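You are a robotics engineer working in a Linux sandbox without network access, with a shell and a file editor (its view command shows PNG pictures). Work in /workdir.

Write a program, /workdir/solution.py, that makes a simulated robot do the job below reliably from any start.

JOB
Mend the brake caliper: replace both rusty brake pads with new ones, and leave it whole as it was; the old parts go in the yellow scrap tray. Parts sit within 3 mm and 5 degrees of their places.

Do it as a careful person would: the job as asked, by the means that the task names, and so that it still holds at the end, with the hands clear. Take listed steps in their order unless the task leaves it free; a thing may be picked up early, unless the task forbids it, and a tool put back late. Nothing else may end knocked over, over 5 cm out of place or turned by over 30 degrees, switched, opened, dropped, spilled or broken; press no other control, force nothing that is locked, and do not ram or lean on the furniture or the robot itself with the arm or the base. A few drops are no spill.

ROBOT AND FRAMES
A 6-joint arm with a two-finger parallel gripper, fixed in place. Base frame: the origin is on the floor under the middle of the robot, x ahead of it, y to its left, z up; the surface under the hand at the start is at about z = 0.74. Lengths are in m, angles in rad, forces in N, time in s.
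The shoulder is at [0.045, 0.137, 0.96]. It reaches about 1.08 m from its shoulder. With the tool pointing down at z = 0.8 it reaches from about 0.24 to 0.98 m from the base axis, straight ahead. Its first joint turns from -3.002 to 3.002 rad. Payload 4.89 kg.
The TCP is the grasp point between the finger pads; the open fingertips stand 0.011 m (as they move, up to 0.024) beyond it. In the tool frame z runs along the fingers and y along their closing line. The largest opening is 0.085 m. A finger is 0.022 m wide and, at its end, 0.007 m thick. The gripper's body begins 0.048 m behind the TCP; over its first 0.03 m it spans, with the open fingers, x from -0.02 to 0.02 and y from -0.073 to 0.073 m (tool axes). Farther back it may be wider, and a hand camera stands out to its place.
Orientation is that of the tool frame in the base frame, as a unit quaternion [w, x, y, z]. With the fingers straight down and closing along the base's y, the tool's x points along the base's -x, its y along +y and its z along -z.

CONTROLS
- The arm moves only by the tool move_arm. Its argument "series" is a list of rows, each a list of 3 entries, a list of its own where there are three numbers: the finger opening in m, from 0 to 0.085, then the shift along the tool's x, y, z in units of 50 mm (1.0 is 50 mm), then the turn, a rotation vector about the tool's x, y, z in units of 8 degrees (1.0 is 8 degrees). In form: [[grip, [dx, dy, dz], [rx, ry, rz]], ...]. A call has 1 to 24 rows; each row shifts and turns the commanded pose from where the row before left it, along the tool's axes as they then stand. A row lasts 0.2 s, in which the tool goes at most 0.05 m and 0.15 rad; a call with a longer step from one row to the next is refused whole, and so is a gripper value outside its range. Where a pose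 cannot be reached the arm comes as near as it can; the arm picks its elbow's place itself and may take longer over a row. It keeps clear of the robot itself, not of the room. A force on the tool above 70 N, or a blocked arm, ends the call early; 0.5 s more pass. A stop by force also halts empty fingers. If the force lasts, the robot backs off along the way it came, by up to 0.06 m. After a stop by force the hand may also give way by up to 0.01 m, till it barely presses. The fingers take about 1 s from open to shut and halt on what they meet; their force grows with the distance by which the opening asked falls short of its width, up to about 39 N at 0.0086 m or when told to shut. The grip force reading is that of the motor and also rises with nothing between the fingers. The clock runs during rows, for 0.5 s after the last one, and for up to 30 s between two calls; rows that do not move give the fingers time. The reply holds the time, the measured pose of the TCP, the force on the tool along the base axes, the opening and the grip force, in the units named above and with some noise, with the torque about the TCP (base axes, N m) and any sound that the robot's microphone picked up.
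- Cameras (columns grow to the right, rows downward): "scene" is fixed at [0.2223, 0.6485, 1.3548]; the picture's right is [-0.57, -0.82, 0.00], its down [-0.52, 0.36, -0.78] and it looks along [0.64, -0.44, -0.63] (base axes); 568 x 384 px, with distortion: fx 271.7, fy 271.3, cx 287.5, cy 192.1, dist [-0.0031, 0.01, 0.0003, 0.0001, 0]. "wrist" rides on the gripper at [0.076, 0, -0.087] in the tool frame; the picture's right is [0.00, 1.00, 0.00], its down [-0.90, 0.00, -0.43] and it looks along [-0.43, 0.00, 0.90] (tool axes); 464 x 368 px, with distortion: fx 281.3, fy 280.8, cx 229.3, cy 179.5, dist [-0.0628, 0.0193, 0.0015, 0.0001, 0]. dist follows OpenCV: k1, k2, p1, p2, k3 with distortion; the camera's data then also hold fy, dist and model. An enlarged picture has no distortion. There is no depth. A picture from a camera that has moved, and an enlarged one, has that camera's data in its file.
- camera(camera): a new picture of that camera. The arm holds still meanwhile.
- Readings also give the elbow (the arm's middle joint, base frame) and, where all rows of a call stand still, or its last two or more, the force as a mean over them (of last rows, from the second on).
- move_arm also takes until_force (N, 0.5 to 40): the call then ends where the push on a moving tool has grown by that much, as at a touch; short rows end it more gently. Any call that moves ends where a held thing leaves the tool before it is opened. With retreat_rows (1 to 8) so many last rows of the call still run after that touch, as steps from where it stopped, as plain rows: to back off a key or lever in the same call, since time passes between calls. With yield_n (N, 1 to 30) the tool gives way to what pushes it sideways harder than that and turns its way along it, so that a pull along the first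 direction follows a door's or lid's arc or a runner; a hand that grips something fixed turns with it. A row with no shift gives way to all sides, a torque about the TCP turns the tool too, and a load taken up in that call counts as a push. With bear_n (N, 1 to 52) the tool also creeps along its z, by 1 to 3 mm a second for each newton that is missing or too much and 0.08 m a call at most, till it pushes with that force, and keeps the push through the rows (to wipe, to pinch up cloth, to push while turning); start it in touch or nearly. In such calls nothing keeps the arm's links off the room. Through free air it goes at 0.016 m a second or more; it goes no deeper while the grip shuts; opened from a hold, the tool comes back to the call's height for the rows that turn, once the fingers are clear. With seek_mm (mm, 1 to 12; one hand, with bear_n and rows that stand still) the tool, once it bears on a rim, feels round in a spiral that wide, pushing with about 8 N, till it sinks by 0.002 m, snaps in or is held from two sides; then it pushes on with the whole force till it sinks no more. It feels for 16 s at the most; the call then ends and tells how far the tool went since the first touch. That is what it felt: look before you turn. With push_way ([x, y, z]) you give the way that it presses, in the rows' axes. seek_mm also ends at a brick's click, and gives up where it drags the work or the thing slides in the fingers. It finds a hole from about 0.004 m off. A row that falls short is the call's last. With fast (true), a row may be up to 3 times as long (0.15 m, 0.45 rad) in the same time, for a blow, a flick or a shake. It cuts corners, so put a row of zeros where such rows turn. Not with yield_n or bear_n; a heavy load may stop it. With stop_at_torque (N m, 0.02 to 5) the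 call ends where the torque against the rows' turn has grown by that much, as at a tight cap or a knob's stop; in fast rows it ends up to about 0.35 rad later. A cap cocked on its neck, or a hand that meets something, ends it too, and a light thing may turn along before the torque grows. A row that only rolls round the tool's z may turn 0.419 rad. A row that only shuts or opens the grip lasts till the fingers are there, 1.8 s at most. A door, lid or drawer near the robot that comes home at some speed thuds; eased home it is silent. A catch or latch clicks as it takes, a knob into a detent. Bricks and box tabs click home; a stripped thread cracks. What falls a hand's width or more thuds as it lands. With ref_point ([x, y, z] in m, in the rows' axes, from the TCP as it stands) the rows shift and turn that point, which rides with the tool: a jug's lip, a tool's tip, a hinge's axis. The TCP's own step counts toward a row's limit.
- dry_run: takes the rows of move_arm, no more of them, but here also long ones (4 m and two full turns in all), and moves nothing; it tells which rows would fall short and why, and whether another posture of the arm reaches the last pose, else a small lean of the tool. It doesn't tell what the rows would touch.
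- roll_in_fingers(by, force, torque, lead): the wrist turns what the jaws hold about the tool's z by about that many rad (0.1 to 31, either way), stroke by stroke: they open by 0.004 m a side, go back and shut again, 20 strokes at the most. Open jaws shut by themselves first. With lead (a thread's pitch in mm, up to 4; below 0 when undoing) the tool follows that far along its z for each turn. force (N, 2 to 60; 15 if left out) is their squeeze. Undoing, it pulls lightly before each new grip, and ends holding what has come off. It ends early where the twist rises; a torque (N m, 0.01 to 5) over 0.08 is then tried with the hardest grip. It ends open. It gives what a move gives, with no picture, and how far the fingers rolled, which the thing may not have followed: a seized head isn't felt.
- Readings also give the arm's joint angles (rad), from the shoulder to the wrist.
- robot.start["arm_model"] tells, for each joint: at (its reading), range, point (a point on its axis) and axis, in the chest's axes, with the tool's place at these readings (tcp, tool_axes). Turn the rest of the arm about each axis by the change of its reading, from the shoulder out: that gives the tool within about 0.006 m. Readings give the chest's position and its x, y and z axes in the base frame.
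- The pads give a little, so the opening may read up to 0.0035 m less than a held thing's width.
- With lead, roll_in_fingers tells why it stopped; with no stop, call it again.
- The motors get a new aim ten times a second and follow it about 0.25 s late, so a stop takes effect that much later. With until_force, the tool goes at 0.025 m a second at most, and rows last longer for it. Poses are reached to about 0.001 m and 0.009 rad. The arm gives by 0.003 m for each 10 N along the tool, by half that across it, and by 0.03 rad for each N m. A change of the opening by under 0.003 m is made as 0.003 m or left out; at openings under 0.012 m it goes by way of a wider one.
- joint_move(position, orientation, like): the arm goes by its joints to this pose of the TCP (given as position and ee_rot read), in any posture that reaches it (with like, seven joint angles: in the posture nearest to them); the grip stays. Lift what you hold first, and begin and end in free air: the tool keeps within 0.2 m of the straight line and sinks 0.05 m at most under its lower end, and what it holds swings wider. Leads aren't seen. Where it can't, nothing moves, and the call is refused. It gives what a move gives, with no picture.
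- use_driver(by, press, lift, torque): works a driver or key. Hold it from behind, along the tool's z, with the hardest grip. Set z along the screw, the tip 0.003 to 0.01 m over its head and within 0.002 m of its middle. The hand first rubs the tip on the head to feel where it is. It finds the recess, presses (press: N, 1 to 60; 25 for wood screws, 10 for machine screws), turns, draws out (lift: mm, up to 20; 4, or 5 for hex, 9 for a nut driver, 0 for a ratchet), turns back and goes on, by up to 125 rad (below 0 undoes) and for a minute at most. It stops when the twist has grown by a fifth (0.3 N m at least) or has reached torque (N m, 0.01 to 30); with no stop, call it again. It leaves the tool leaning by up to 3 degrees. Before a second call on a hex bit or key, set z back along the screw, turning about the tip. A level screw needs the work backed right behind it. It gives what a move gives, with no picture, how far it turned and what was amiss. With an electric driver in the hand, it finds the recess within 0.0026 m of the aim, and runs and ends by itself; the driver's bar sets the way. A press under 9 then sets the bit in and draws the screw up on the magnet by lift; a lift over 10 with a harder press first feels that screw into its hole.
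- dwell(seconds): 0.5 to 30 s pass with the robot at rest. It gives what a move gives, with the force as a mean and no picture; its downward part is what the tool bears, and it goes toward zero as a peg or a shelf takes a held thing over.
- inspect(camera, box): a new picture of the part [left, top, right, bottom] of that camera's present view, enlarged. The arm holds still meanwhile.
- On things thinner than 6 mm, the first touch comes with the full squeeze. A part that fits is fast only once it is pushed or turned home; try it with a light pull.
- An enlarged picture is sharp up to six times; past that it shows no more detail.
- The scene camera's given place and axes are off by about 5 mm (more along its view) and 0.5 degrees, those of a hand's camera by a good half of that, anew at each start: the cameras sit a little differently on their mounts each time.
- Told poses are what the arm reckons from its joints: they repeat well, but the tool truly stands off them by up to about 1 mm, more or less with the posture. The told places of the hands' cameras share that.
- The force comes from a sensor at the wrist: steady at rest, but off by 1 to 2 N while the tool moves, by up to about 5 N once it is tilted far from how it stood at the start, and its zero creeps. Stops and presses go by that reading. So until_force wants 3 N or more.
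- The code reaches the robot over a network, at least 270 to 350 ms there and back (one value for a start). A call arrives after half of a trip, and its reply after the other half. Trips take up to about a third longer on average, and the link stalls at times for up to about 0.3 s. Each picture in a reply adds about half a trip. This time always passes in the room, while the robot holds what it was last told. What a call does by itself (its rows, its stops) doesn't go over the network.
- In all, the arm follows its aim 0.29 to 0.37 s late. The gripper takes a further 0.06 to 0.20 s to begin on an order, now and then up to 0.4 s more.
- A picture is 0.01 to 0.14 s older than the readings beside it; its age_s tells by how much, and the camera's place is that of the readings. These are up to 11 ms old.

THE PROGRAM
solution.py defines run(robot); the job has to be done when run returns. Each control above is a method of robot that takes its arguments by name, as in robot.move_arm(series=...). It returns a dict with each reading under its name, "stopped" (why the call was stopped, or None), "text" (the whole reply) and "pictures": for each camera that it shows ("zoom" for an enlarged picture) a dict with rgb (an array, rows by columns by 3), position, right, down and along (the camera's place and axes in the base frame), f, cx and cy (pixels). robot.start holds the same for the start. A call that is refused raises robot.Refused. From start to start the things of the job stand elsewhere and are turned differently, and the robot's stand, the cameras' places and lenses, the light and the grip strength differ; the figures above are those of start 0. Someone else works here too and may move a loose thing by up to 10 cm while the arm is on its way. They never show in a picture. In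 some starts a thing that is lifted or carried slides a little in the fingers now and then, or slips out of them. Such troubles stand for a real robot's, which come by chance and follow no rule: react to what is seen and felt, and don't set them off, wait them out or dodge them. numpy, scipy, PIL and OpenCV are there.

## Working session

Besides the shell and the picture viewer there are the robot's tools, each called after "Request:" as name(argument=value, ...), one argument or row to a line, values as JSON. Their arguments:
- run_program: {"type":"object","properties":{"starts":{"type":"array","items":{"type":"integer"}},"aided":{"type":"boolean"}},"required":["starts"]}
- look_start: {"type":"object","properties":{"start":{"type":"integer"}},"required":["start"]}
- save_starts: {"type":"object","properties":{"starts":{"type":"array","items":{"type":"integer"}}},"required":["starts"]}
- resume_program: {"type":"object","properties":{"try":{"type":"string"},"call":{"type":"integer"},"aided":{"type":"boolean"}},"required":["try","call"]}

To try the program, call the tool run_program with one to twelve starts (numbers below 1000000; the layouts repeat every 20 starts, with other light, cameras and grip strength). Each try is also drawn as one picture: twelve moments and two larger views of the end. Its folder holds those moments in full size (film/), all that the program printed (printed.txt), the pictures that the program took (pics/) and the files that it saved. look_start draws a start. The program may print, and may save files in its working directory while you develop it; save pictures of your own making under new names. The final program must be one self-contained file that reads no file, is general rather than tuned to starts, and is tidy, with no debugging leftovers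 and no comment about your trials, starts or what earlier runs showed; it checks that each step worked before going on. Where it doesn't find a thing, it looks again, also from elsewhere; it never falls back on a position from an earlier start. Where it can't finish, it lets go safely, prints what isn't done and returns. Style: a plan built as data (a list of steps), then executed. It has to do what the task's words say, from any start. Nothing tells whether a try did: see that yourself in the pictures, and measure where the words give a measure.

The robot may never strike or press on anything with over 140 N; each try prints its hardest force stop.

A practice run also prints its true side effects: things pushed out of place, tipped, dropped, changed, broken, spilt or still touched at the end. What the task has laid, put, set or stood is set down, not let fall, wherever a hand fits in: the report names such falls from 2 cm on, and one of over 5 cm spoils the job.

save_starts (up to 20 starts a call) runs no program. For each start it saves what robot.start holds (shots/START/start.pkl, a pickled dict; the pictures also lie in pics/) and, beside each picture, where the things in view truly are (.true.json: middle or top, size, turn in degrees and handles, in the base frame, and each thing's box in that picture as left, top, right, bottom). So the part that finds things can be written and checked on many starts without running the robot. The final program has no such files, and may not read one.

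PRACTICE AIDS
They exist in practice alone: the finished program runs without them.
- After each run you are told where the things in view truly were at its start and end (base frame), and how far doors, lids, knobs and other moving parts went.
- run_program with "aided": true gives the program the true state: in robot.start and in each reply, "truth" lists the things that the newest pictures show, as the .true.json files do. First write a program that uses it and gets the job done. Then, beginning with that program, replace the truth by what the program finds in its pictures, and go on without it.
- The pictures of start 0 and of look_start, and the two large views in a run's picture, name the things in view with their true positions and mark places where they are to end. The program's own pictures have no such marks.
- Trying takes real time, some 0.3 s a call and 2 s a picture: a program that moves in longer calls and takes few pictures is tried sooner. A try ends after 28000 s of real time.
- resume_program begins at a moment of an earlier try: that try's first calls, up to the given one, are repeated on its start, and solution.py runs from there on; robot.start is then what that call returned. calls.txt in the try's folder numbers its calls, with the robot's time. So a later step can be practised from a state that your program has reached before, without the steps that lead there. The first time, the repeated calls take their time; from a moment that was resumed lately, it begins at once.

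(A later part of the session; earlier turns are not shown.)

View /workdir/m0.png

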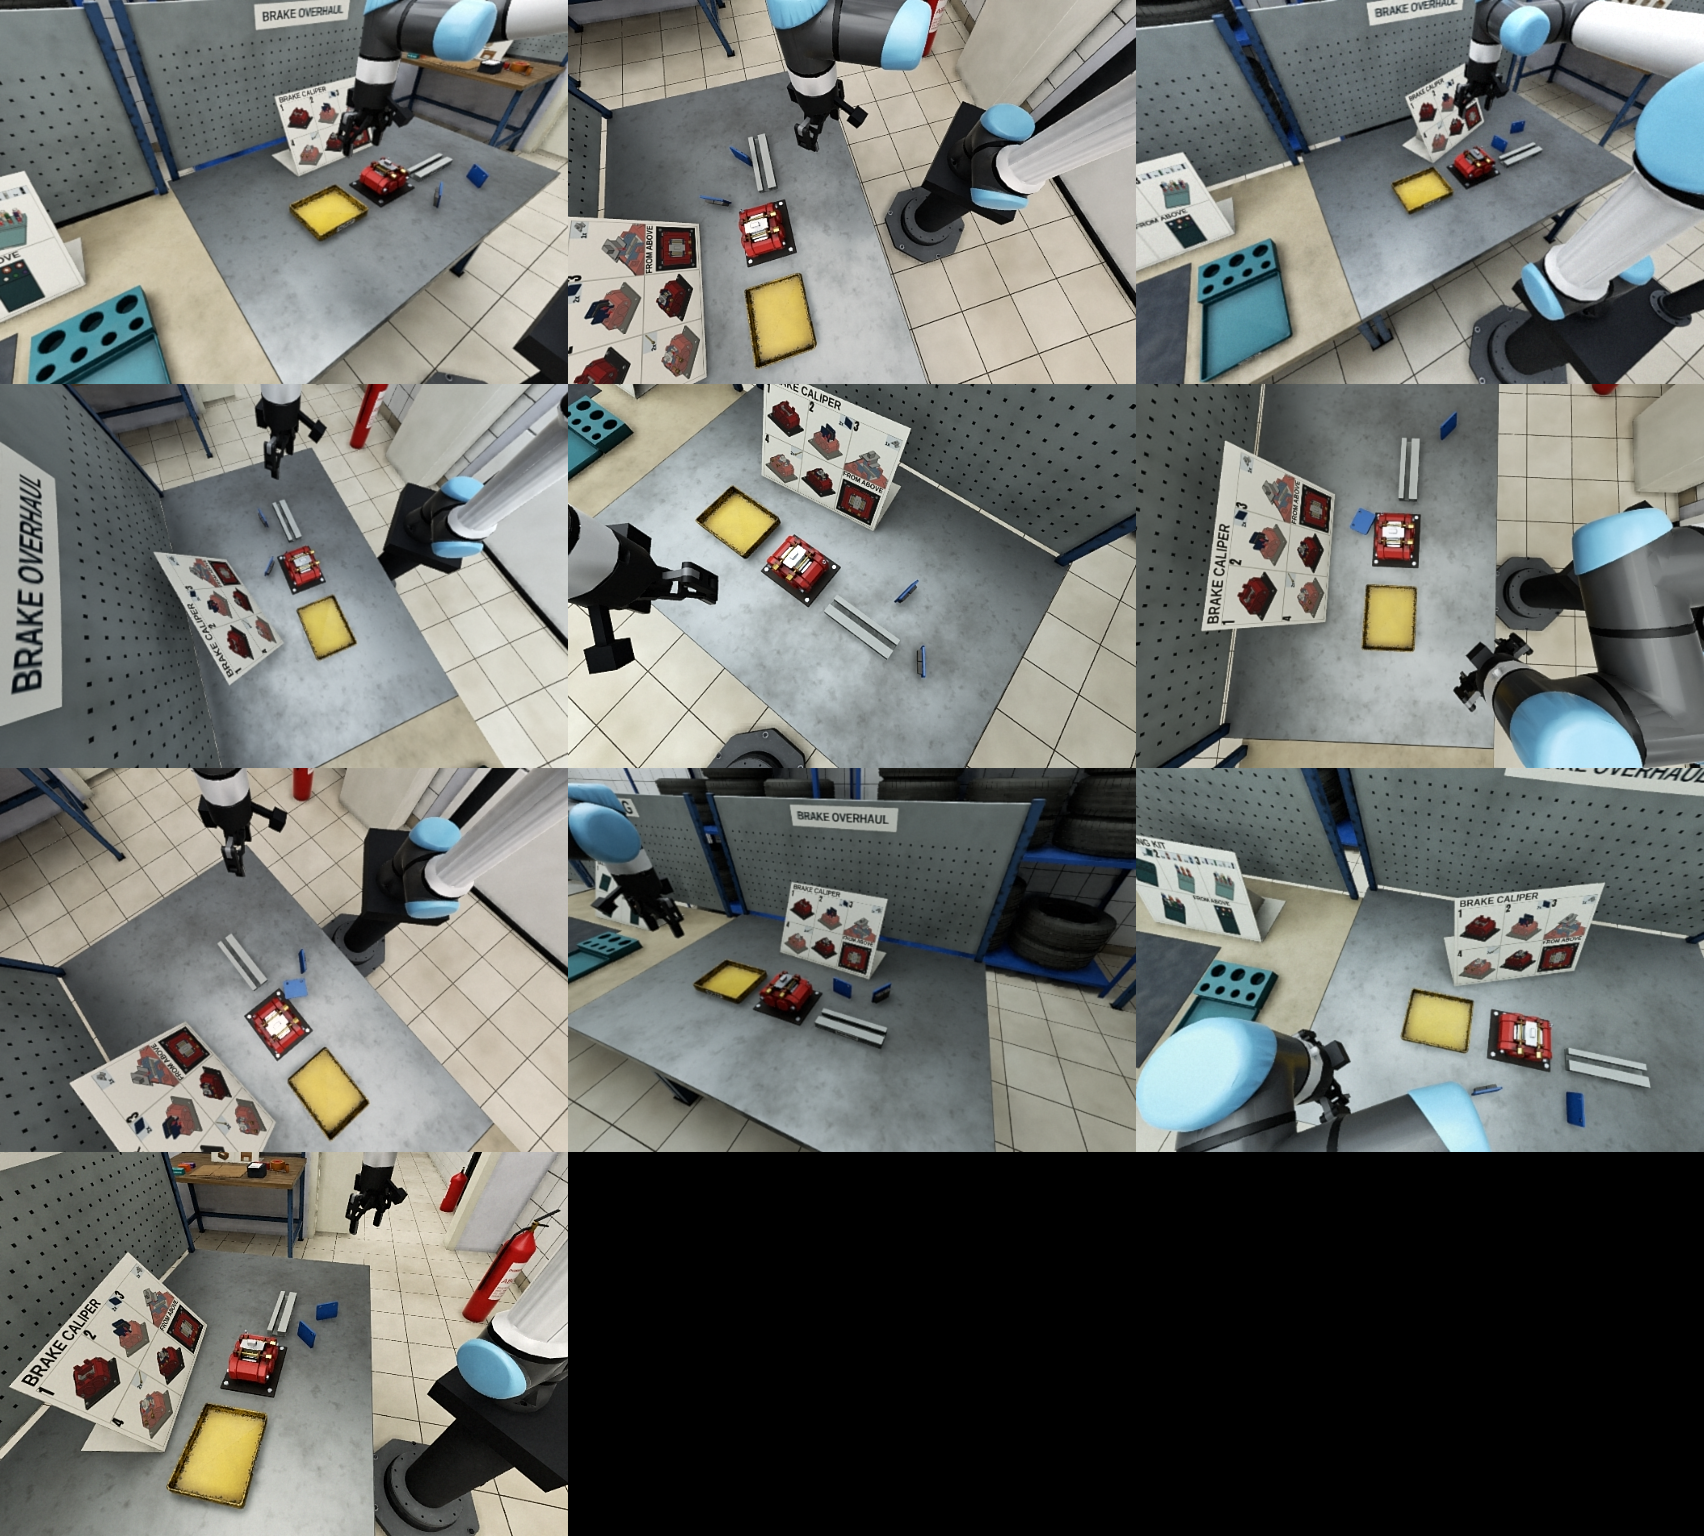

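View /workdir/m1.png

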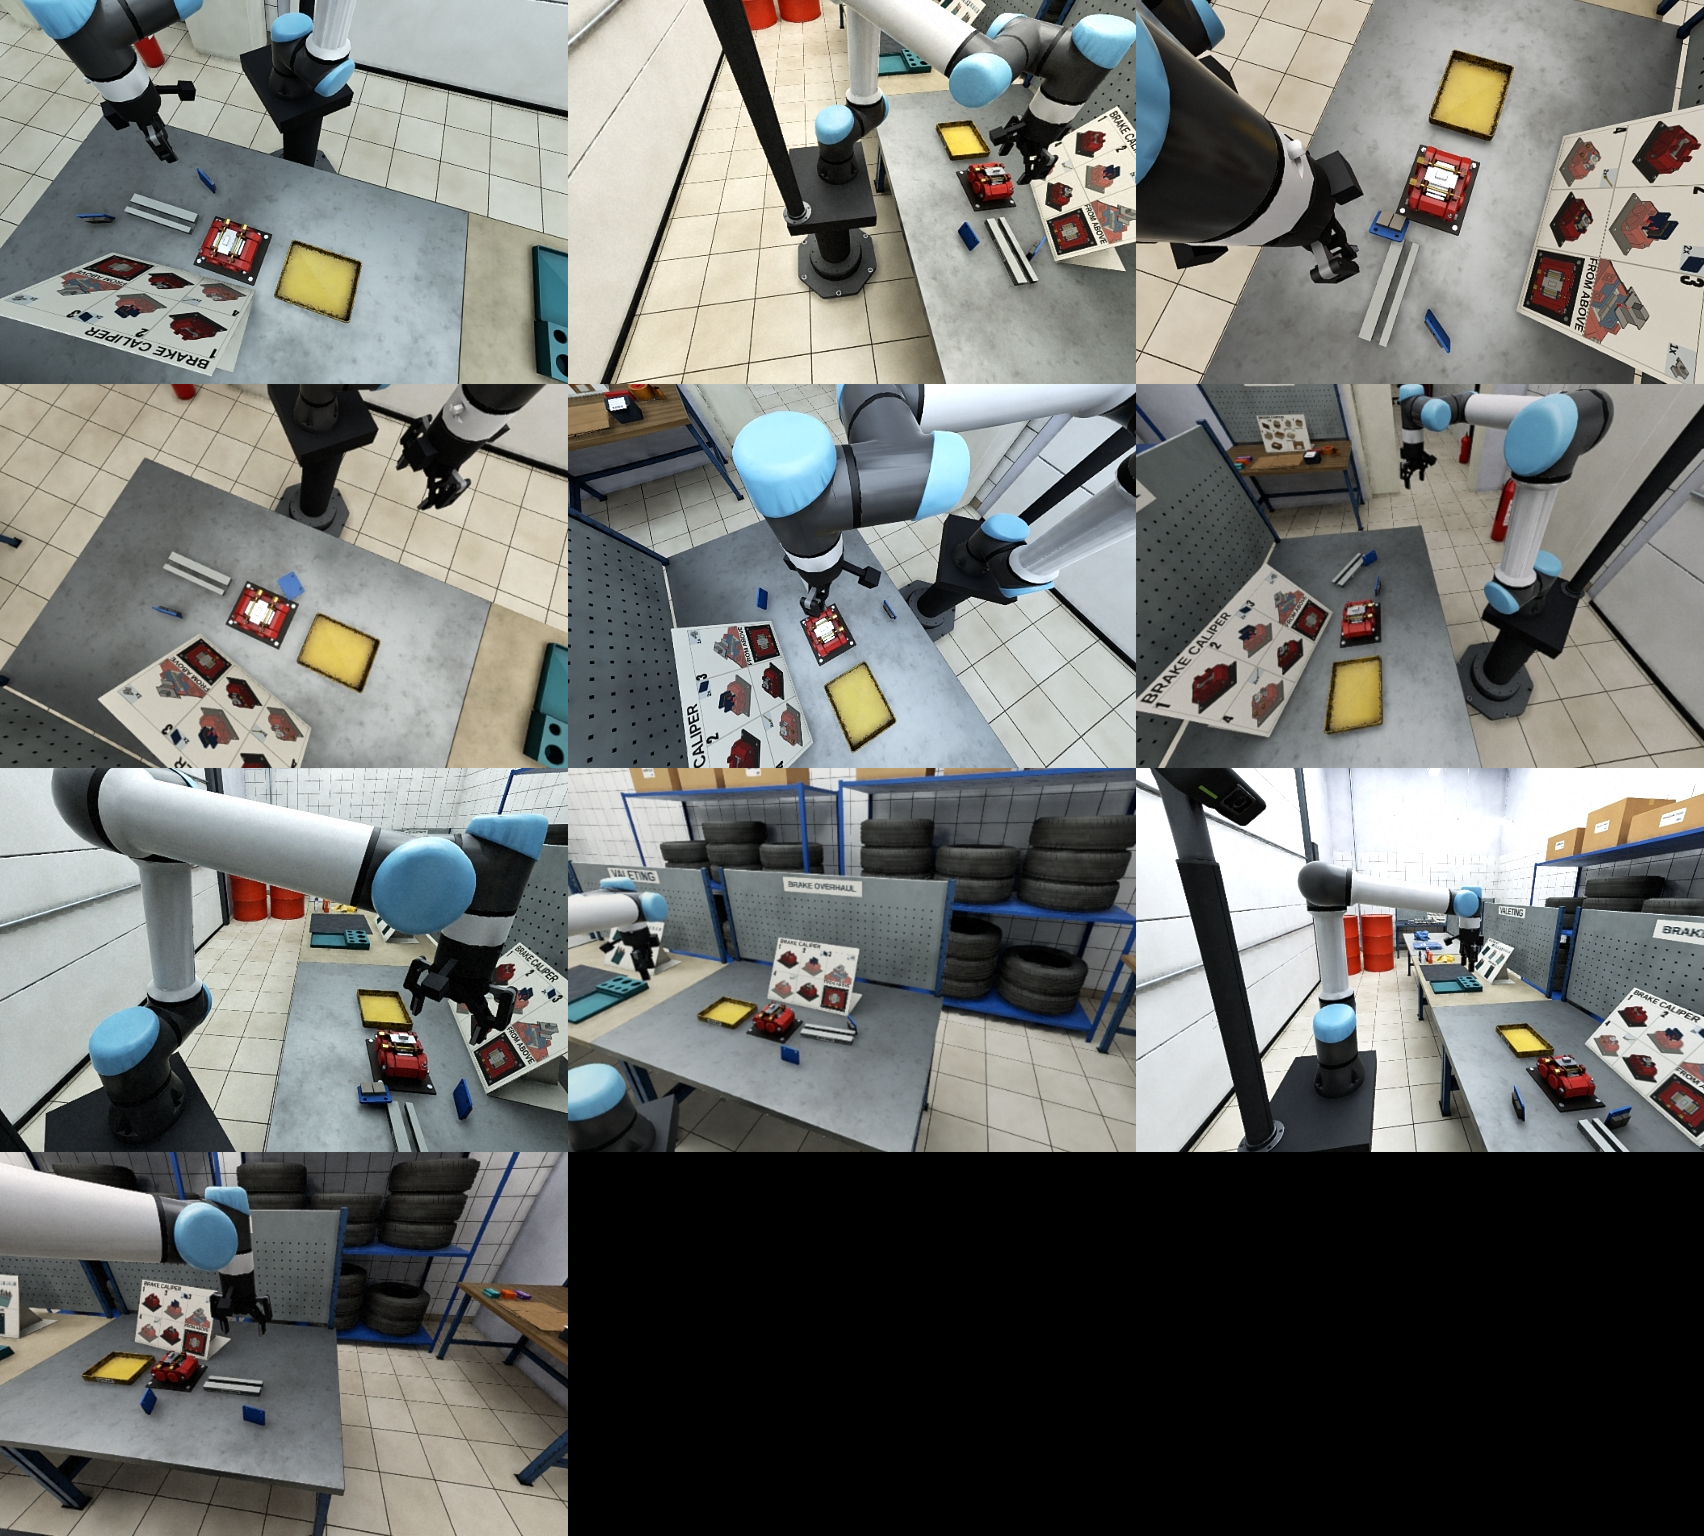

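```bash
cd /workdir; python3 -c "
import json,pickle
for s in range(20):
    d=pickle.load(open(f'shots/{s}/start.pkl','rb'))
    print('---',s, d['ee_rot'], d['chest position'], d['joint angles'])
    seen=set()
    for c in ['scene','wrist']:
      for t in json.load(open(f'shots/{s}/pics/000_{c}.true.json'))['things']:
        k=(t['name'],str(t.get('centre')))
        if k in seen or 'centre' not in t: continue
        seen.add(k)
        print('  ',t['name'],t.get('centre'),t['size'],t['yaw'],t.get('tilt'),t.get('foot_top_z'))
"
```

```text
--- 0 [0.001, 0.0, 1.0, -0.001] [0.0, -0.0001, 0.96] [0.112, 0.159, 0.0, 1.674, 1.833, 1.573, 0.112]
   new brake pad [0.503, -0.372, 0.769] [0.075, 0.015, 0.06] 151.0 8 [0.739, 0.8]
   new brake pad [0.524, -0.156, 0.769] [0.075, 0.015, 0.06] -60.0 8 [0.739, 0.8]
   anti-rattle plate [0.68, -0.07, 0.837] [0.062, 0.062, 0.031] -90.0 0 [0.821, 0.852]
   retaining pin [0.676, -0.046, 0.827] [0.013, 0.015, 0.106] -90.0 90 [0.819, 0.835]
   retaining pin [0.676, -0.094, 0.827] [0.013, 0.015, 0.106] -90.0 90 [0.819, 0.835]
   rusty brake pad [0.657, -0.07, 0.806] [0.075, 0.008, 0.06] -90.0 0 [0.776, 0.836]
   rusty brake pad [0.703, -0.07, 0.806] [0.075, 0.008, 0.06] 90.0 0 [0.776, 0.836]
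   yellow scrap tray [0.685, 0.18, 0.755] [0.2, 0.16, 0.03] -90.0 0 [0.74, 0.77]
--- 1 [0.0, 0.0, 1.0, 0.0] [-0.0001, 0.0001, 0.9601] [0.305, -0.131, 0.0, 1.93, 1.799, 1.571, 0.305]
   new brake pad [0.745, 0.327, 0.769] [0.075, 0.015, 0.06] 176.0 8 [0.739, 0.8]
   new brake pad [0.72, 0.499, 0.769] [0.075, 0.015, 0.06] 19.0 8 [0.739, 0.8]
   anti-rattle plate [0.53, 0.502, 0.837] [0.062, 0.062, 0.031] -45.0 0 [0.821, 0.852]
   retaining pin [0.51, 0.516, 0.827] [0.013, 0.015, 0.106] -45.0 90 [0.819, 0.835]
   retaining pin [0.544, 0.482, 0.827] [0.013, 0.015, 0.106] -45.0 90 [0.819, 0.835]
   rusty brake pad [0.514, 0.486, 0.806] [0.075, 0.008, 0.06] -45.0 0 [0.776, 0.836]
   rusty brake pad [0.547, 0.518, 0.806] [0.075, 0.008, 0.06] 135.0 0 [0.776, 0.836]
   pad stand [0.679, 0.311, 0.752] [0.21, 0.06, 0.024] -45.0 0 [0.74, 0.764]
--- 2 [0.001, 0.0, 1.0, 0.0] [0.0001, 0.0001, 0.9599] [-0.19, -0.019, 0.0, 1.688, 1.672, 1.571, -0.19]
   new brake pad [0.755, -0.426, 0.769] [0.075, 0.015, 0.06] -102.0 8 [0.739, 0.8]
   new brake pad [0.694, -0.264, 0.769] [0.075, 0.015, 0.06] -167.0 8 [0.739, 0.8]
   anti-rattle plate [0.63, -0.07, 0.837] [0.062, 0.062, 0.031] -90.0 0 [0.821, 0.852]
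   retaining pin [0.626, -0.046, 0.827] [0.013, 0.015, 0.106] -90.0 90 [0.819, 0.835]
   retaining pin [0.626, -0.094, 0.827] [0.013, 0.015, 0.106] -90.0 90 [0.819, 0.835]
   rusty brake pad [0.607, -0.07, 0.806] [0.075, 0.008, 0.06] -90.0 0 [0.776, 0.836]
   rusty brake pad [0.653, -0.07, 0.806] [0.075, 0.008, 0.06] 90.0 0 [0.776, 0.836]
   yellow scrap tray [0.635, 0.18, 0.755] [0.2, 0.16, 0.03] -90.0 0 [0.74, 0.77]
--- 3 [0.0, 0.0, 1.0, 0.0] [0.0001, 0.0001, 0.96] [0.206, 0.175, 0.0, 1.421, 1.593, 1.571, 0.206]
   new brake pad [0.707, 0.215, 0.769] [0.075, 0.015, 0.06] -38.0 8 [0.739, 0.8]
   new brake pad [0.577, 0.411, 0.769] [0.075, 0.015, 0.06] 91.0 8 [0.739, 0.8]
   anti-rattle plate [0.46, 0.361, 0.837] [0.062, 0.062, 0.031] -45.0 0 [0.821, 0.852]
   retaining pin [0.44, 0.374, 0.827] [0.013, 0.015, 0.106] -45.0 90 [0.819, 0.835]
   retaining pin [0.474, 0.341, 0.827] [0.013, 0.015, 0.106] -45.0 90 [0.819, 0.835]
   rusty brake pad [0.443, 0.344, 0.806] [0.075, 0.008, 0.06] -45.0 0 [0.776, 0.836]
   rusty brake pad [0.476, 0.377, 0.806] [0.075, 0.008, 0.06] 135.0 0 [0.776, 0.836]
   pad stand [0.608, 0.17, 0.752] [0.21, 0.06, 0.024] -45.0 0 [0.74, 0.764]
--- 4 [0.0, -0.001, 1.0, 0.0] [-0.0, 0.0002, 0.9599] [-0.759, 0.091, 0.0, 1.515, 1.606, 1.571, -0.759]
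   new brake pad [0.41, -0.671, 0.769] [0.075, 0.015, 0.06] -11.0 8 [0.739, 0.8]
   new brake pad [0.593, -0.676, 0.769] [0.075, 0.015, 0.06] 126.0 8 [0.739, 0.8]
   anti-rattle plate [0.714, -0.389, 0.837] [0.062, 0.062, 0.031] -135.0 0 [0.821, 0.852]
   retaining pin [0.728, -0.369, 0.827] [0.013, 0.015, 0.106] -135.0 90 [0.819, 0.835]
   retaining pin [0.694, -0.403, 0.827] [0.013, 0.015, 0.106] -135.0 90 [0.819, 0.835]
   rusty brake pad [0.698, -0.372, 0.806] [0.075, 0.008, 0.06] -135.0 0 [0.776, 0.836]
   rusty brake pad [0.731, -0.405, 0.806] [0.075, 0.008, 0.06] 45.0 0 [0.776, 0.836]
--- 5 [0.0, 0.001, 1.0, 0.0] [0.0, 0.0, 0.9599] [0.972, 0.068, 0.0, 1.765, 1.833, 1.571, 0.972]
   new brake pad [0.772, 0.048, 0.769] [0.075, 0.015, 0.06] -86.0 8 [0.739, 0.8]
   new brake pad [0.72, 0.472, 0.748] [0.075, 0.015, 0.06] -68.0 90 [0.74, 0.755]
   anti-rattle plate [0.601, 0.431, 0.837] [0.062, 0.062, 0.031] -45.0 0 [0.821, 0.852]
   retaining pin [0.581, 0.445, 0.827] [0.013, 0.015, 0.106] -45.0 90 [0.819, 0.835]
   retaining pin [0.615, 0.411, 0.827] [0.013, 0.015, 0.106] -45.0 90 [0.819, 0.835]
   rusty brake pad [0.585, 0.415, 0.806] [0.075, 0.008, 0.06] -45.0 0 [0.776, 0.836]
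   rusty brake pad [0.618, 0.448, 0.806] [0.075, 0.008, 0.06] 135.0 0 [0.776, 0.836]
   yellow scrap tray [0.428, 0.612, 0.755] [0.2, 0.16, 0.03] -45.0 0 [0.74, 0.77]
--- 6 [0.0, 0.0, 1.0, 0.0] [-0.0, 0.0002, 0.9598] [0.07, -0.003, 0.0, 1.742, 1.74, 1.571, 0.07]
   new brake pad [0.381, 0.418, 0.748] [0.075, 0.015, 0.06] -165.0 90 [0.74, 0.755]
   new brake pad [0.363, 0.326, 0.769] [0.075, 0.015, 0.06] 103.0 8 [0.739, 0.8]
   anti-rattle plate [0.424, 0.537, 0.837] [0.062, 0.062, 0.031] -45.0 0 [0.821, 0.852]
   retaining pin [0.404, 0.551, 0.827] [0.013, 0.015, 0.106] -45.0 90 [0.819, 0.835]
   retaining pin [0.438, 0.517, 0.827] [0.013, 0.015, 0.106] -45.0 90 [0.819, 0.835]
   rusty brake pad [0.408, 0.521, 0.806] [0.075, 0.008, 0.06] -45.0 0 [0.776, 0.836]
   rusty brake pad [0.441, 0.554, 0.806] [0.075, 0.008, 0.06] 135.0 0 [0.776, 0.836]
   pad stand [0.573, 0.346, 0.752] [0.21, 0.06, 0.024] -45.0 0 [0.74, 0.764]
--- 7 [0.001, -0.001, 1.0, 0.0] [-0.0001, 0.0002, 0.96] [0.056, 0.063, 0.0, 1.77, 1.833, 1.571, 0.054]
   new brake pad [0.785, -0.226, 0.769] [0.075, 0.015, 0.06] -102.0 8 [0.739, 0.8]
   new brake pad [0.804, -0.362, 0.769] [0.075, 0.015, 0.06] 146.0 8 [0.739, 0.8]
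   anti-rattle plate [0.68, -0.07, 0.837] [0.062, 0.062, 0.031] -90.0 0 [0.821, 0.852]
   retaining pin [0.676, -0.046, 0.827] [0.013, 0.015, 0.106] -90.0 90 [0.819, 0.835]
   retaining pin [0.676, -0.094, 0.827] [0.013, 0.015, 0.106] -90.0 90 [0.819, 0.835]
   rusty brake pad [0.657, -0.07, 0.806] [0.075, 0.008, 0.06] -90.0 0 [0.776, 0.836]
   rusty brake pad [0.703, -0.07, 0.806] [0.075, 0.008, 0.06] 90.0 0 [0.776, 0.836]
   yellow scrap tray [0.685, 0.18, 0.755] [0.2, 0.16, 0.03] -90.0 0 [0.74, 0.77]
--- 8 [0.0, 0.0, 1.0, 0.0] [0.0, -0.0002, 0.9598] [1.288, 0.241, 0.0, 1.597, 1.838, 1.571, 1.288]
   new brake pad [0.355, 0.386, 0.769] [0.075, 0.015, 0.06] -24.0 8 [0.739, 0.8]
   new brake pad [0.524, 0.221, 0.769] [0.075, 0.015, 0.06] -137.0 8 [0.739, 0.8]
   anti-rattle plate [0.53, 0.431, 0.837] [0.062, 0.062, 0.031] -45.0 0 [0.821, 0.852]
   retaining pin [0.51, 0.445, 0.827] [0.013, 0.015, 0.106] -45.0 90 [0.819, 0.835]
   retaining pin [0.544, 0.411, 0.827] [0.013, 0.015, 0.106] -45.0 90 [0.819, 0.835]
   rusty brake pad [0.514, 0.415, 0.806] [0.075, 0.008, 0.06] -45.0 0 [0.776, 0.836]
   rusty brake pad [0.547, 0.448, 0.806] [0.075, 0.008, 0.06] 135.0 0 [0.776, 0.836]
   yellow scrap tray [0.357, 0.612, 0.755] [0.2, 0.16, 0.03] -45.0 0 [0.74, 0.77]
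--- 9 [-0.001, 0.0, 1.0, 0.0] [0.0001, 0.0001, 0.96] [-0.182, 0.023, 0.0, 1.859, 1.88, 1.571, -0.182]
   new brake pad [0.499, 0.28, 0.769] [0.075, 0.015, 0.06] -179.0 8 [0.739, 0.8]
   new brake pad [0.554, 0.159, 0.769] [0.075, 0.015, 0.06] -108.0 8 [0.739, 0.8]
   anti-rattle plate [0.495, 0.467, 0.837] [0.062, 0.062, 0.031] -45.0 0 [0.821, 0.852]
   retaining pin [0.475, 0.481, 0.827] [0.013, 0.015, 0.106] -45.0 90 [0.819, 0.835]
   retaining pin [0.509, 0.447, 0.827] [0.013, 0.015, 0.106] -45.0 90 [0.819, 0.835]
   rusty brake pad [0.479, 0.45, 0.806] [0.075, 0.008, 0.06] -45.0 0 [0.776, 0.836]
   rusty brake pad [0.511, 0.483, 0.806] [0.075, 0.008, 0.06] 135.0 0 [0.776, 0.836]
   pad stand [0.643, 0.276, 0.752] [0.21, 0.06, 0.024] -45.0 0 [0.74, 0.764]
--- 10 [0.0, 0.0, 1.0, 0.0] [0.0001, -0.0001, 0.9601] [0.251, -0.037, 0.0, 1.845, 1.808, 1.571, 0.251]
   new brake pad [0.777, 0.179, 0.769] [0.075, 0.015, 0.06] -24.0 8 [0.739, 0.8]
   new brake pad [0.449, 0.205, 0.769] [0.075, 0.015, 0.06] 107.0 8 [0.739, 0.8]
   anti-rattle plate [0.46, 0.431, 0.837] [0.062, 0.062, 0.031] -45.0 0 [0.821, 0.852]
   retaining pin [0.44, 0.445, 0.827] [0.013, 0.015, 0.106] -45.0 90 [0.819, 0.835]
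   retaining pin [0.474, 0.411, 0.827] [0.013, 0.015, 0.106] -45.0 90 [0.819, 0.835]
   rusty brake pad [0.443, 0.415, 0.806] [0.075, 0.008, 0.06] -45.0 0 [0.776, 0.836]
   rusty brake pad [0.476, 0.448, 0.806] [0.075, 0.008, 0.06] 135.0 0 [0.776, 0.836]
   pad stand [0.608, 0.24, 0.752] [0.21, 0.06, 0.024] -45.0 0 [0.74, 0.764]
   brake pad leaflet [0.67, 0.496, 0.873] [0.42, 0.193, 0.265] -40.0 0 [0.74, 1.005]
--- 11 [0.0, 0.0, 1.0, 0.0] [-0.0001, 0.0002, 0.9598] [-0.878, -0.03, 0.0, 1.838, 1.806, 1.571, -0.88]
   new brake pad [0.615, -0.375, 0.769] [0.075, 0.015, 0.06] 37.0 8 [0.739, 0.8]
   new brake pad [0.439, -0.309, 0.769] [0.075, 0.015, 0.06] -80.0 8 [0.739, 0.8]
   anti-rattle plate [0.58, -0.12, 0.837] [0.062, 0.062, 0.031] -90.0 0 [0.821, 0.852]
   retaining pin [0.576, -0.096, 0.827] [0.013, 0.015, 0.106] -90.0 90 [0.819, 0.835]
   retaining pin [0.576, -0.144, 0.827] [0.013, 0.015, 0.106] -90.0 90 [0.819, 0.835]
   rusty brake pad [0.557, -0.12, 0.806] [0.075, 0.008, 0.06] -90.0 0 [0.776, 0.836]
   rusty brake pad [0.603, -0.12, 0.806] [0.075, 0.008, 0.06] 90.0 0 [0.776, 0.836]
   pad stand [0.55, -0.36, 0.752] [0.21, 0.06, 0.024] -90.0 0 [0.74, 0.764]
   brake pad leaflet [0.82, -0.238, 0.873] [0.42, 0.193, 0.265] -106.0 0 [0.74, 1.005]
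--- 12 [0.0, 0.0, 1.0, 0.0] [-0.0, -0.0, 0.9598] [-1.274, 0.003, 0.0, 1.862, 1.866, 1.571, -1.274]
   new brake pad [0.367, -0.417, 0.761] [0.075, 0.015, 0.06] -45.0 60 [0.739, 0.783]
   new brake pad [0.36, -0.65, 0.769] [0.075, 0.015, 0.06] 99.0 8 [0.739, 0.8]
   anti-rattle plate [0.502, -0.389, 0.837] [0.062, 0.062, 0.031] -135.0 0 [0.821, 0.852]
   retaining pin [0.516, -0.369, 0.827] [0.013, 0.015, 0.106] -135.0 90 [0.819, 0.835]
   retaining pin [0.482, -0.403, 0.827] [0.013, 0.015, 0.106] -135.0 90 [0.819, 0.835]
   rusty brake pad [0.486, -0.372, 0.806] [0.075, 0.008, 0.06] -135.0 0 [0.776, 0.836]
   rusty brake pad [0.518, -0.405, 0.806] [0.075, 0.008, 0.06] 45.0 0 [0.776, 0.836]
   pad stand [0.311, -0.538, 0.752] [0.21, 0.06, 0.024] -135.0 0 [0.74, 0.764]
--- 13 [0.001, 0.0, 1.0, 0.001] [-0.0, -0.0001, 0.9601] [1.243, -0.075, 0.0, 1.785, 1.71, 1.571, 1.241]
   new brake pad [0.718, 0.468, 0.769] [0.075, 0.015, 0.06] 143.0 8 [0.739, 0.8]
   new brake pad [0.347, 0.522, 0.748] [0.075, 0.015, 0.06] 99.0 90 [0.74, 0.755]
   anti-rattle plate [0.46, 0.573, 0.837] [0.062, 0.062, 0.031] -45.0 0 [0.821, 0.852]
   retaining pin [0.44, 0.587, 0.827] [0.013, 0.015, 0.106] -45.0 90 [0.819, 0.835]
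   retaining pin [0.474, 0.553, 0.827] [0.013, 0.015, 0.106] -45.0 90 [0.819, 0.835]
   rusty brake pad [0.443, 0.556, 0.806] [0.075, 0.008, 0.06] -45.0 0 [0.776, 0.836]
   rusty brake pad [0.476, 0.589, 0.806] [0.075, 0.008, 0.06] 135.0 0 [0.776, 0.836]
--- 14 [0.0, 0.0, 1.0, 0.0] [0.0, -0.0, 0.96] [0.478, 0.166, 0.0, 1.435, 1.602, 1.571, 0.476]
   new brake pad [0.33, 0.291, 0.769] [0.075, 0.015, 0.06] -43.0 8 [0.739, 0.8]
   new brake pad [0.815, 0.385, 0.769] [0.075, 0.015, 0.06] -68.0 8 [0.739, 0.8]
   anti-rattle plate [0.53, 0.431, 0.837] [0.062, 0.062, 0.031] -45.0 0 [0.821, 0.852]
   retaining pin [0.51, 0.445, 0.827] [0.013, 0.015, 0.106] -45.0 90 [0.819, 0.835]
   retaining pin [0.544, 0.411, 0.827] [0.013, 0.015, 0.106] -45.0 90 [0.819, 0.835]
   rusty brake pad [0.514, 0.415, 0.806] [0.075, 0.008, 0.06] -45.0 0 [0.776, 0.836]
   rusty brake pad [0.547, 0.448, 0.806] [0.075, 0.008, 0.06] 135.0 0 [0.776, 0.836]
   pad stand [0.679, 0.24, 0.752] [0.21, 0.06, 0.024] -45.0 0 [0.74, 0.764]
--- 15 [0.0, 0.0, 1.0, 0.0] [0.0, -0.0001, 0.96] [-0.325, 0.127, 0.0, 1.522, 1.649, 1.571, -0.325]
   new brake pad [0.759, 0.159, 0.769] [0.075, 0.015, 0.06] -97.0 8 [0.739, 0.8]
   new brake pad [0.594, 0.267, 0.769] [0.075, 0.015, 0.06] 126.0 8 [0.739, 0.8]
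   anti-rattle plate [0.53, 0.431, 0.837] [0.062, 0.062, 0.031] -45.0 0 [0.821, 0.852]
   retaining pin [0.51, 0.445, 0.827] [0.013, 0.015, 0.106] -45.0 90 [0.819, 0.835]
   retaining pin [0.544, 0.411, 0.827] [0.013, 0.015, 0.106] -45.0 90 [0.819, 0.835]
   rusty brake pad [0.514, 0.415, 0.806] [0.075, 0.008, 0.06] -45.0 0 [0.776, 0.836]
   rusty brake pad [0.547, 0.448, 0.806] [0.075, 0.008, 0.06] 135.0 0 [0.776, 0.836]
--- 16 [0.001, 0.0, 1.0, 0.0] [0.0, -0.0, 0.9599] [-0.976, 0.143, 0.0, 1.623, 1.768, 1.571, -0.976]
   new brake pad [0.502, -0.268, 0.761] [0.075, 0.015, 0.06] -44.0 75 [0.739, 0.783]
   new brake pad [0.647, -0.416, 0.769] [0.075, 0.015, 0.06] -147.0 8 [0.739, 0.8]
   anti-rattle plate [0.644, -0.247, 0.837] [0.062, 0.062, 0.031] -135.0 0 [0.821, 0.852]
   retaining pin [0.657, -0.227, 0.827] [0.013, 0.015, 0.106] -135.0 90 [0.819, 0.835]
   retaining pin [0.624, -0.261, 0.827] [0.013, 0.015, 0.106] -135.0 90 [0.819, 0.835]
   rusty brake pad [0.627, -0.231, 0.806] [0.075, 0.008, 0.06] -135.0 0 [0.776, 0.836]
   rusty brake pad [0.66, -0.264, 0.806] [0.075, 0.008, 0.06] 45.0 0 [0.776, 0.836]
   pad stand [0.453, -0.396, 0.752] [0.21, 0.06, 0.024] -135.0 0 [0.74, 0.764]
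--- 17 [0.0, 0.0, 1.0, -0.001] [-0.0001, 0.0001, 0.96] [1.091, -0.201, 0.0, 1.925, 1.724, 1.571, 1.093]
   new brake pad [0.514, 0.182, 0.769] [0.075, 0.015, 0.06] -46.0 8 [0.739, 0.8]
   new brake pad [0.774, 0.245, 0.769] [0.075, 0.015, 0.06] 91.0 8 [0.739, 0.8]
   anti-rattle plate [0.495, 0.396, 0.837] [0.062, 0.062, 0.031] -45.0 0 [0.821, 0.852]
   retaining pin [0.475, 0.41, 0.827] [0.013, 0.015, 0.106] -45.0 90 [0.819, 0.835]
   retaining pin [0.509, 0.376, 0.827] [0.013, 0.015, 0.106] -45.0 90 [0.819, 0.835]
   rusty brake pad [0.479, 0.38, 0.806] [0.075, 0.008, 0.06] -45.0 0 [0.776, 0.836]
   rusty brake pad [0.511, 0.412, 0.806] [0.075, 0.008, 0.06] 135.0 0 [0.776, 0.836]
   yellow scrap tray [0.322, 0.576, 0.755] [0.2, 0.16, 0.03] -45.0 0 [0.74, 0.77]
--- 18 [0.001, 0.001, 1.0, 0.0] [0.0001, 0.0, 0.9599] [0.14, -0.005, 0.0, 1.707, 1.702, 1.571, 0.141]
   new brake pad [0.582, -0.135, 0.769] [0.075, 0.015, 0.06] 79.0 8 [0.739, 0.8]
   new brake pad [0.832, -0.218, 0.769] [0.075, 0.015, 0.06] -172.0 8 [0.739, 0.8]
   anti-rattle plate [0.78, -0.07, 0.837] [0.062, 0.062, 0.031] -90.0 0 [0.821, 0.852]
   retaining pin [0.776, -0.046, 0.827] [0.013, 0.015, 0.106] -90.0 90 [0.819, 0.835]
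   retaining pin [0.776, -0.094, 0.827] [0.013, 0.015, 0.106] -90.0 90 [0.819, 0.835]
   rusty brake pad [0.757, -0.07, 0.806] [0.075, 0.008, 0.06] -90.0 0 [0.776, 0.836]
   rusty brake pad [0.803, -0.07, 0.806] [0.075, 0.008, 0.06] 90.0 0 [0.776, 0.836]
   yellow scrap tray [0.785, 0.18, 0.755] [0.2, 0.16, 0.03] -90.0 0 [0.74, 0.77]
--- 19 [0.0, 0.0, 1.0, 0.0] [-0.0, -0.0001, 0.9601] [-0.819, 0.173, 0.0, 1.585, 1.758, 1.571, -0.819]
   new brake pad [0.521, 0.042, 0.769] [0.075, 0.015, 0.06] 17.0 8 [0.739, 0.8]
   new brake pad [0.52, -0.326, 0.769] [0.075, 0.015, 0.06] -101.0 8 [0.739, 0.8]
   anti-rattle plate [0.68, 0.03, 0.837] [0.062, 0.062, 0.031] -90.0 0 [0.821, 0.852]
   retaining pin [0.676, 0.054, 0.827] [0.013, 0.015, 0.106] -90.0 90 [0.819, 0.835]
   retaining pin [0.676, 0.006, 0.827] [0.013, 0.015, 0.106] -90.0 90 [0.819, 0.835]
   rusty brake pad [0.657, 0.03, 0.806] [0.075, 0.008, 0.06] -90.0 0 [0.776, 0.836]
   rusty brake pad [0.703, 0.03, 0.806] [0.075, 0.008, 0.06] 90.0 0 [0.776, 0.836]
   pad stand [0.65, -0.21, 0.752] [0.21, 0.06, 0.024] -90.0 0 [0.74, 0.764]
```

```bash
mkdir -p /workdir/dev && cd /workdir && cat > dev/base.py <<'EOF'
import numpy as np, cv2, pickle
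from scipy.spatial.transform import Rotation as Rot

def quat_to_mat(q):
    return Rot.from_quat([q[1], q[2], q[3], q[0]]).as_matrix()
def mat_to_quat(R):
    q = Rot.from_matrix(R).as_quat()
    return [float(q[3]), float(q[0]), float(q[1]), float(q[2])]
def rz(a): return Rot.from_euler('z', a).as_matrix()
def ry(a): return Rot.from_euler('y', a).as_matrix()
def rx(a): return Rot.from_euler('x', a).as_matrix()
DOWN = np.diag([-1., 1., -1.])
CAM_P = np.array([0.076, 0, -0.087])
CAM_A = np.array([-0.43, 0, 0.9026])
D = np.pi/180

class Arm:
    def __init__(s, robot):
        s.r = robot; s.last = robot.start; s.grip = min(0.085, robot.start['grip_width'])
        s.upd(robot.start)
    def upd(s, rep):
        s.last = rep
        s.p = np.array(rep['position']); s.R = quat_to_mat(rep['ee_rot'])
        return rep
    def rows(s, p0, R0, p, R, step=0.045, turn=0.14):
        rv = Rot.from_matrix(R0.T @ R).as_rotvec()
        n = int(max(1, np.ceil(np.linalg.norm(p - p0) / step), np.ceil(np.linalg.norm(rv) / turn)))
        out = []
        for i in range(n):
            Ri = R0 @ Rot.from_rotvec(rv * i / n).as_matrix()
            out.append([s.grip, list(Ri.T @ (p - p0) / n / 0.05), list(rv / n / (8 * D))])
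        return out
    def go(s, p, R=None, step=0.045, **kw):
        R = s.R if R is None else R
        rows = s.rows(s.p, s.R, np.array(p), R, step)
        for i in range(0, len(rows), 24):
            rep = s.upd(s.r.move_arm(series=rows[i:i+24], **kw))
            if rep['stopped']: print('STOP', rep['stopped']); break
        print('go err mm', np.round((s.p - p) * 1000, 2), 'deg', np.round(Rot.from_matrix(s.R @ R.T).as_rotvec() / D, 2), 'F', rep['contact_force'], 't', rep['time'], rep['joint angles'])
        return rep
    def look(s, target, R, dist):
        p = np.array(target) - R @ (CAM_P + CAM_A * dist)
        return s.go(p, R)
def project(c, P):
    d = np.atleast_2d(P) - c['position']
    z = d @ c['along']
    return np.stack([c['cx'] + c['f'] * (d @ c['right']) / z, c['cy'] + c.get('fy', c['f']) * (d @ c['down']) / z], -1)
EOF
cat dev/base.py > solution.py; cat >> solution.py <<'EOF'
def run(robot):
    a = Arm(robot)
    print(robot.start['truth'])
    C = np.array([0.68, -0.07, 0.81])
    def zoom(P, half):
        c = robot.camera(camera='wrist')['pictures']['wrist']
        u, v = project(c, P)[0]
        h = half * c['f'] / ((np.array(P) - c['position']) @ c['along'])
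        r = robot.inspect(camera='wrist', box=[int(max(0,u-h*1.25)), int(max(0,v-h)), int(min(464,u+h*1.25)), int(min(368,v+h))])
        z = r['pictures']['zoom']
        print({k: (v if k != 'rgb' else v.shape) for k, v in z.items()})
        return r
    r = a.look(C, DOWN @ ry(25.5*D), 0.24); print(r['text']); print(r.keys(), r['pictures'].keys())
    r = zoom(C, 0.075); print(r['text'])
    a.look(C, DOWN @ ry(-15*D), 0.24); zoom(C, 0.075)
    a.look([0.92, -0.07, 0.87], DOWN @ ry(-35*D), 0.42); r=zoom([0.92, -0.07, 0.87], 0.2); print(r['truth'])
    for b in ([70,40,240,180],[220,40,390,180],[70,160,240,300],[220,160,390,300]):
        robot.inspect(camera='wrist', box=b)
    a.look(C, rz(90*D) @ DOWN @ ry(-15*D), 0.24); zoom(C, 0.075)
    a.look(C, rz(170*D) @ DOWN @ ry(0*D), 0.24); zoom(C, 0.075)
    a.look(C, rz(45*D) @ DOWN @ ry(-15*D), 0.24); zoom(C, 0.075)
    P=[0.524,-0.156,0.769]
    a.look(P, rz(30*D) @ DOWN @ ry(-20*D), 0.24); zoom(P, 0.05)
    a.look(P, rz(-60*D) @ DOWN @ ry(-20*D), 0.24); zoom(P, 0.05)
    P=[0.503,-0.372,0.769]
    a.look(P, rz(-119*D) @ DOWN @ ry(-20*D), 0.24); zoom(P, 0.05)
    P=[0.65,-0.31,0.752]
    a.look(P, rz(-70*D) @ DOWN @ ry(-10*D), 0.30); r=zoom(P, 0.1)
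    print(r['truth'])
EOF
```

```text
(no output)
```

Request:
run_program(
  starts=[0],
  aided=true,
)

```text
start 0: the program ran to its end; ended at 37 s after 34 calls; force stops 0; side effects: none; picture: runs/002_start0/film.png
truly, at the start (base frame, m): new brake pad middle [0.503, -0.372, 0.769], turned 151.0 degrees; new brake pad middle [0.524, -0.156, 0.769], turned -60.0 degrees; anti-rattle plate middle [0.68, -0.07, 0.837], turned -90.0 degrees; retaining pin middle [0.676, -0.046, 0.827], turned -90.0 degrees; retaining pin middle [0.676, -0.094, 0.827], turned -90.0 degrees; rusty brake pad middle [0.657, -0.07, 0.806], turned -90.0 degrees; rusty brake pad middle [0.703, -0.07, 0.806], turned 90.0 degrees; yellow scrap tray top [0.685, 0.18, 0.744], turned -90.0 degrees; yellow scrap tray middle [0.685, 0.18, 0.755], turned -90.0 degrees
truly, at the end (base frame, m): new brake pad middle [0.503, -0.372, 0.769], turned 151.0 degrees; new brake pad middle [0.524, -0.156, 0.769], turned -60.0 degrees; anti-rattle plate middle [0.68, -0.07, 0.837], turned -90.0 degrees; retaining pin middle [0.676, -0.046, 0.827], turned -90.0 degrees; retaining pin middle [0.676, -0.094, 0.827], turned -90.0 degrees; rusty brake pad middle [0.657, -0.07, 0.806], turned -90.0 degrees; rusty brake pad middle [0.703, -0.07, 0.806], turned 90.0 degrees; yellow scrap tray top [0.685, 0.18, 0.744], turned -90.0 degrees; pad stand middle [0.65, -0.31, 0.752], turned -90.0 degrees; brake pad leaflet middle [0.999, -0.07, 0.873], turned -90.0 degrees
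] t 29.1 [-0.41, 0.051, 0.0, 2.402, 2.731, 1.78, 0.613]
{'position': array([ 0.4396, -0.0087,  0.9363]), 'right': array([ 0.8693,  0.4942, -0.0061]), 'down': array([ 0.3513, -0.6091,  0.7111]), 'along': array([ 0.3477, -0.6203, -0.7031]), 'f': 875.2, 'cx': 226.5, 'cy': 185.4, 'age_s': 0.039, 'rgb': (374, 464, 3)}
go err mm [-0.09 -0.43 -0.4 ] deg [ 0.23 -0.35  0.02] F [-0.4, 0.5, 0.2] t 32.6 [-0.674, 0.37, 0.0, 1.904, 2.337, 1.909, 1.393]
{'position': array([ 0.5846, -0.223 ,  0.9364]), 'right': array([ 0.8758, -0.4825,  0.0043]), 'down': array([-0.342 , -0.6144,  0.7111]), 'along': array([-0.3406, -0.6242, -0.7031]), 'f': 880.7, 'cx': 234.5, 'cy': 185.4, 'age_s': 0.048, 'rgb': (374, 464, 3)}
go err mm [ 0.77  0.76 -0.48] deg [-0.32  0.14  0.01] F [-0.3, 0.2, 0.5] t 35.8 [-0.565, 0.328, 0.0, 1.82, 2.288, 1.682, 0.646]
{'position': array([ 0.5909, -0.1461,  0.9948]), 'right': array([ 0.9404,  0.3402, -0.0038]), 'down': array([ 0.2783, -0.7629,  0.5836]), 'along': array([ 0.1956, -0.5498, -0.8121]), 'f': 545.3, 'cx': 231.5, 'cy': 188.2, 'age_s': 0.048, 'rgb': (374, 464, 3)}
[{'name': 'new brake pad', 'centre': [0.503, -0.372, 0.769], 'size': [0.075, 0.015, 0.06], 'yaw': 151.0, 'tilt': 8, 'foot_top_z': [0.739, 0.8]}, {'name': 'new brake pad', 'centre': [0.524, -0.156, 0.769], 'size': [0.075, 0.015, 0.06], 'yaw': -60.0, 'tilt': 8, 'foot_top_z': [0.739, 0.8]}, {'name': 'anti-rattle plate', 'centre': [0.68, -0.07, 0.837], 'size': [0.062, 0.062, 0.031], 'yaw': -90.0, 'tilt': 0, 'foot_top_z': [0.821, 0.852]}, {'name': 'retaining pin', 'centre': [0.676, -0.046, 0.827], 'size': [0.013, 0.015, 0.106], 'yaw': -90.0, 'tilt': 90, 'foot_top_z': [0.819, 0.835]}, {'name': 'retaining pin', 'centre': [0.676, -0.094, 0.827], 'size': [0.013, 0.015, 0.106], 'yaw': -90.0, 'tilt': 90, 'foot_top_z':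 [0.819, 0.835]}, {'name': 'rusty brake pad', 'centre': [0.657, -0.07, 0.806], 'size': [0.075, 0.008, 0.06], 'yaw': -90.0, 'tilt': 0, 'foot_top_z': [0.776, 0.836]}, {'name': 'rusty brake pad', 'centre': [0.703, -0.07, 0.806], 'size': [0.075, 0.008, 0.06], 'yaw': 90.0, 'tilt': 0, 'foot_top_z': [0.776, 0.836]}, {'name': 'yellow scrap tray', 'top': [0.685, 0.18, 0.744], 'size': [0.184, 0.144], 'yaw': -90.0}, {'name': 'pad stand', 'centre': [0.65, -0.31, 0.752], 'size': [0.21, 0.06, 0.024], 'yaw': -90.0, 'tilt': 0, 'foot_top_z': [0.74, 0.764]}, {'name': 'brake pad leaflet', 'centre': [0.999, -0.07, 0.873], 'size': [0.42, 0.193, 0.265], 'yaw': -90.0, 'tilt': 0, 'foot_top_z': [0.74, 1.005]}]
```

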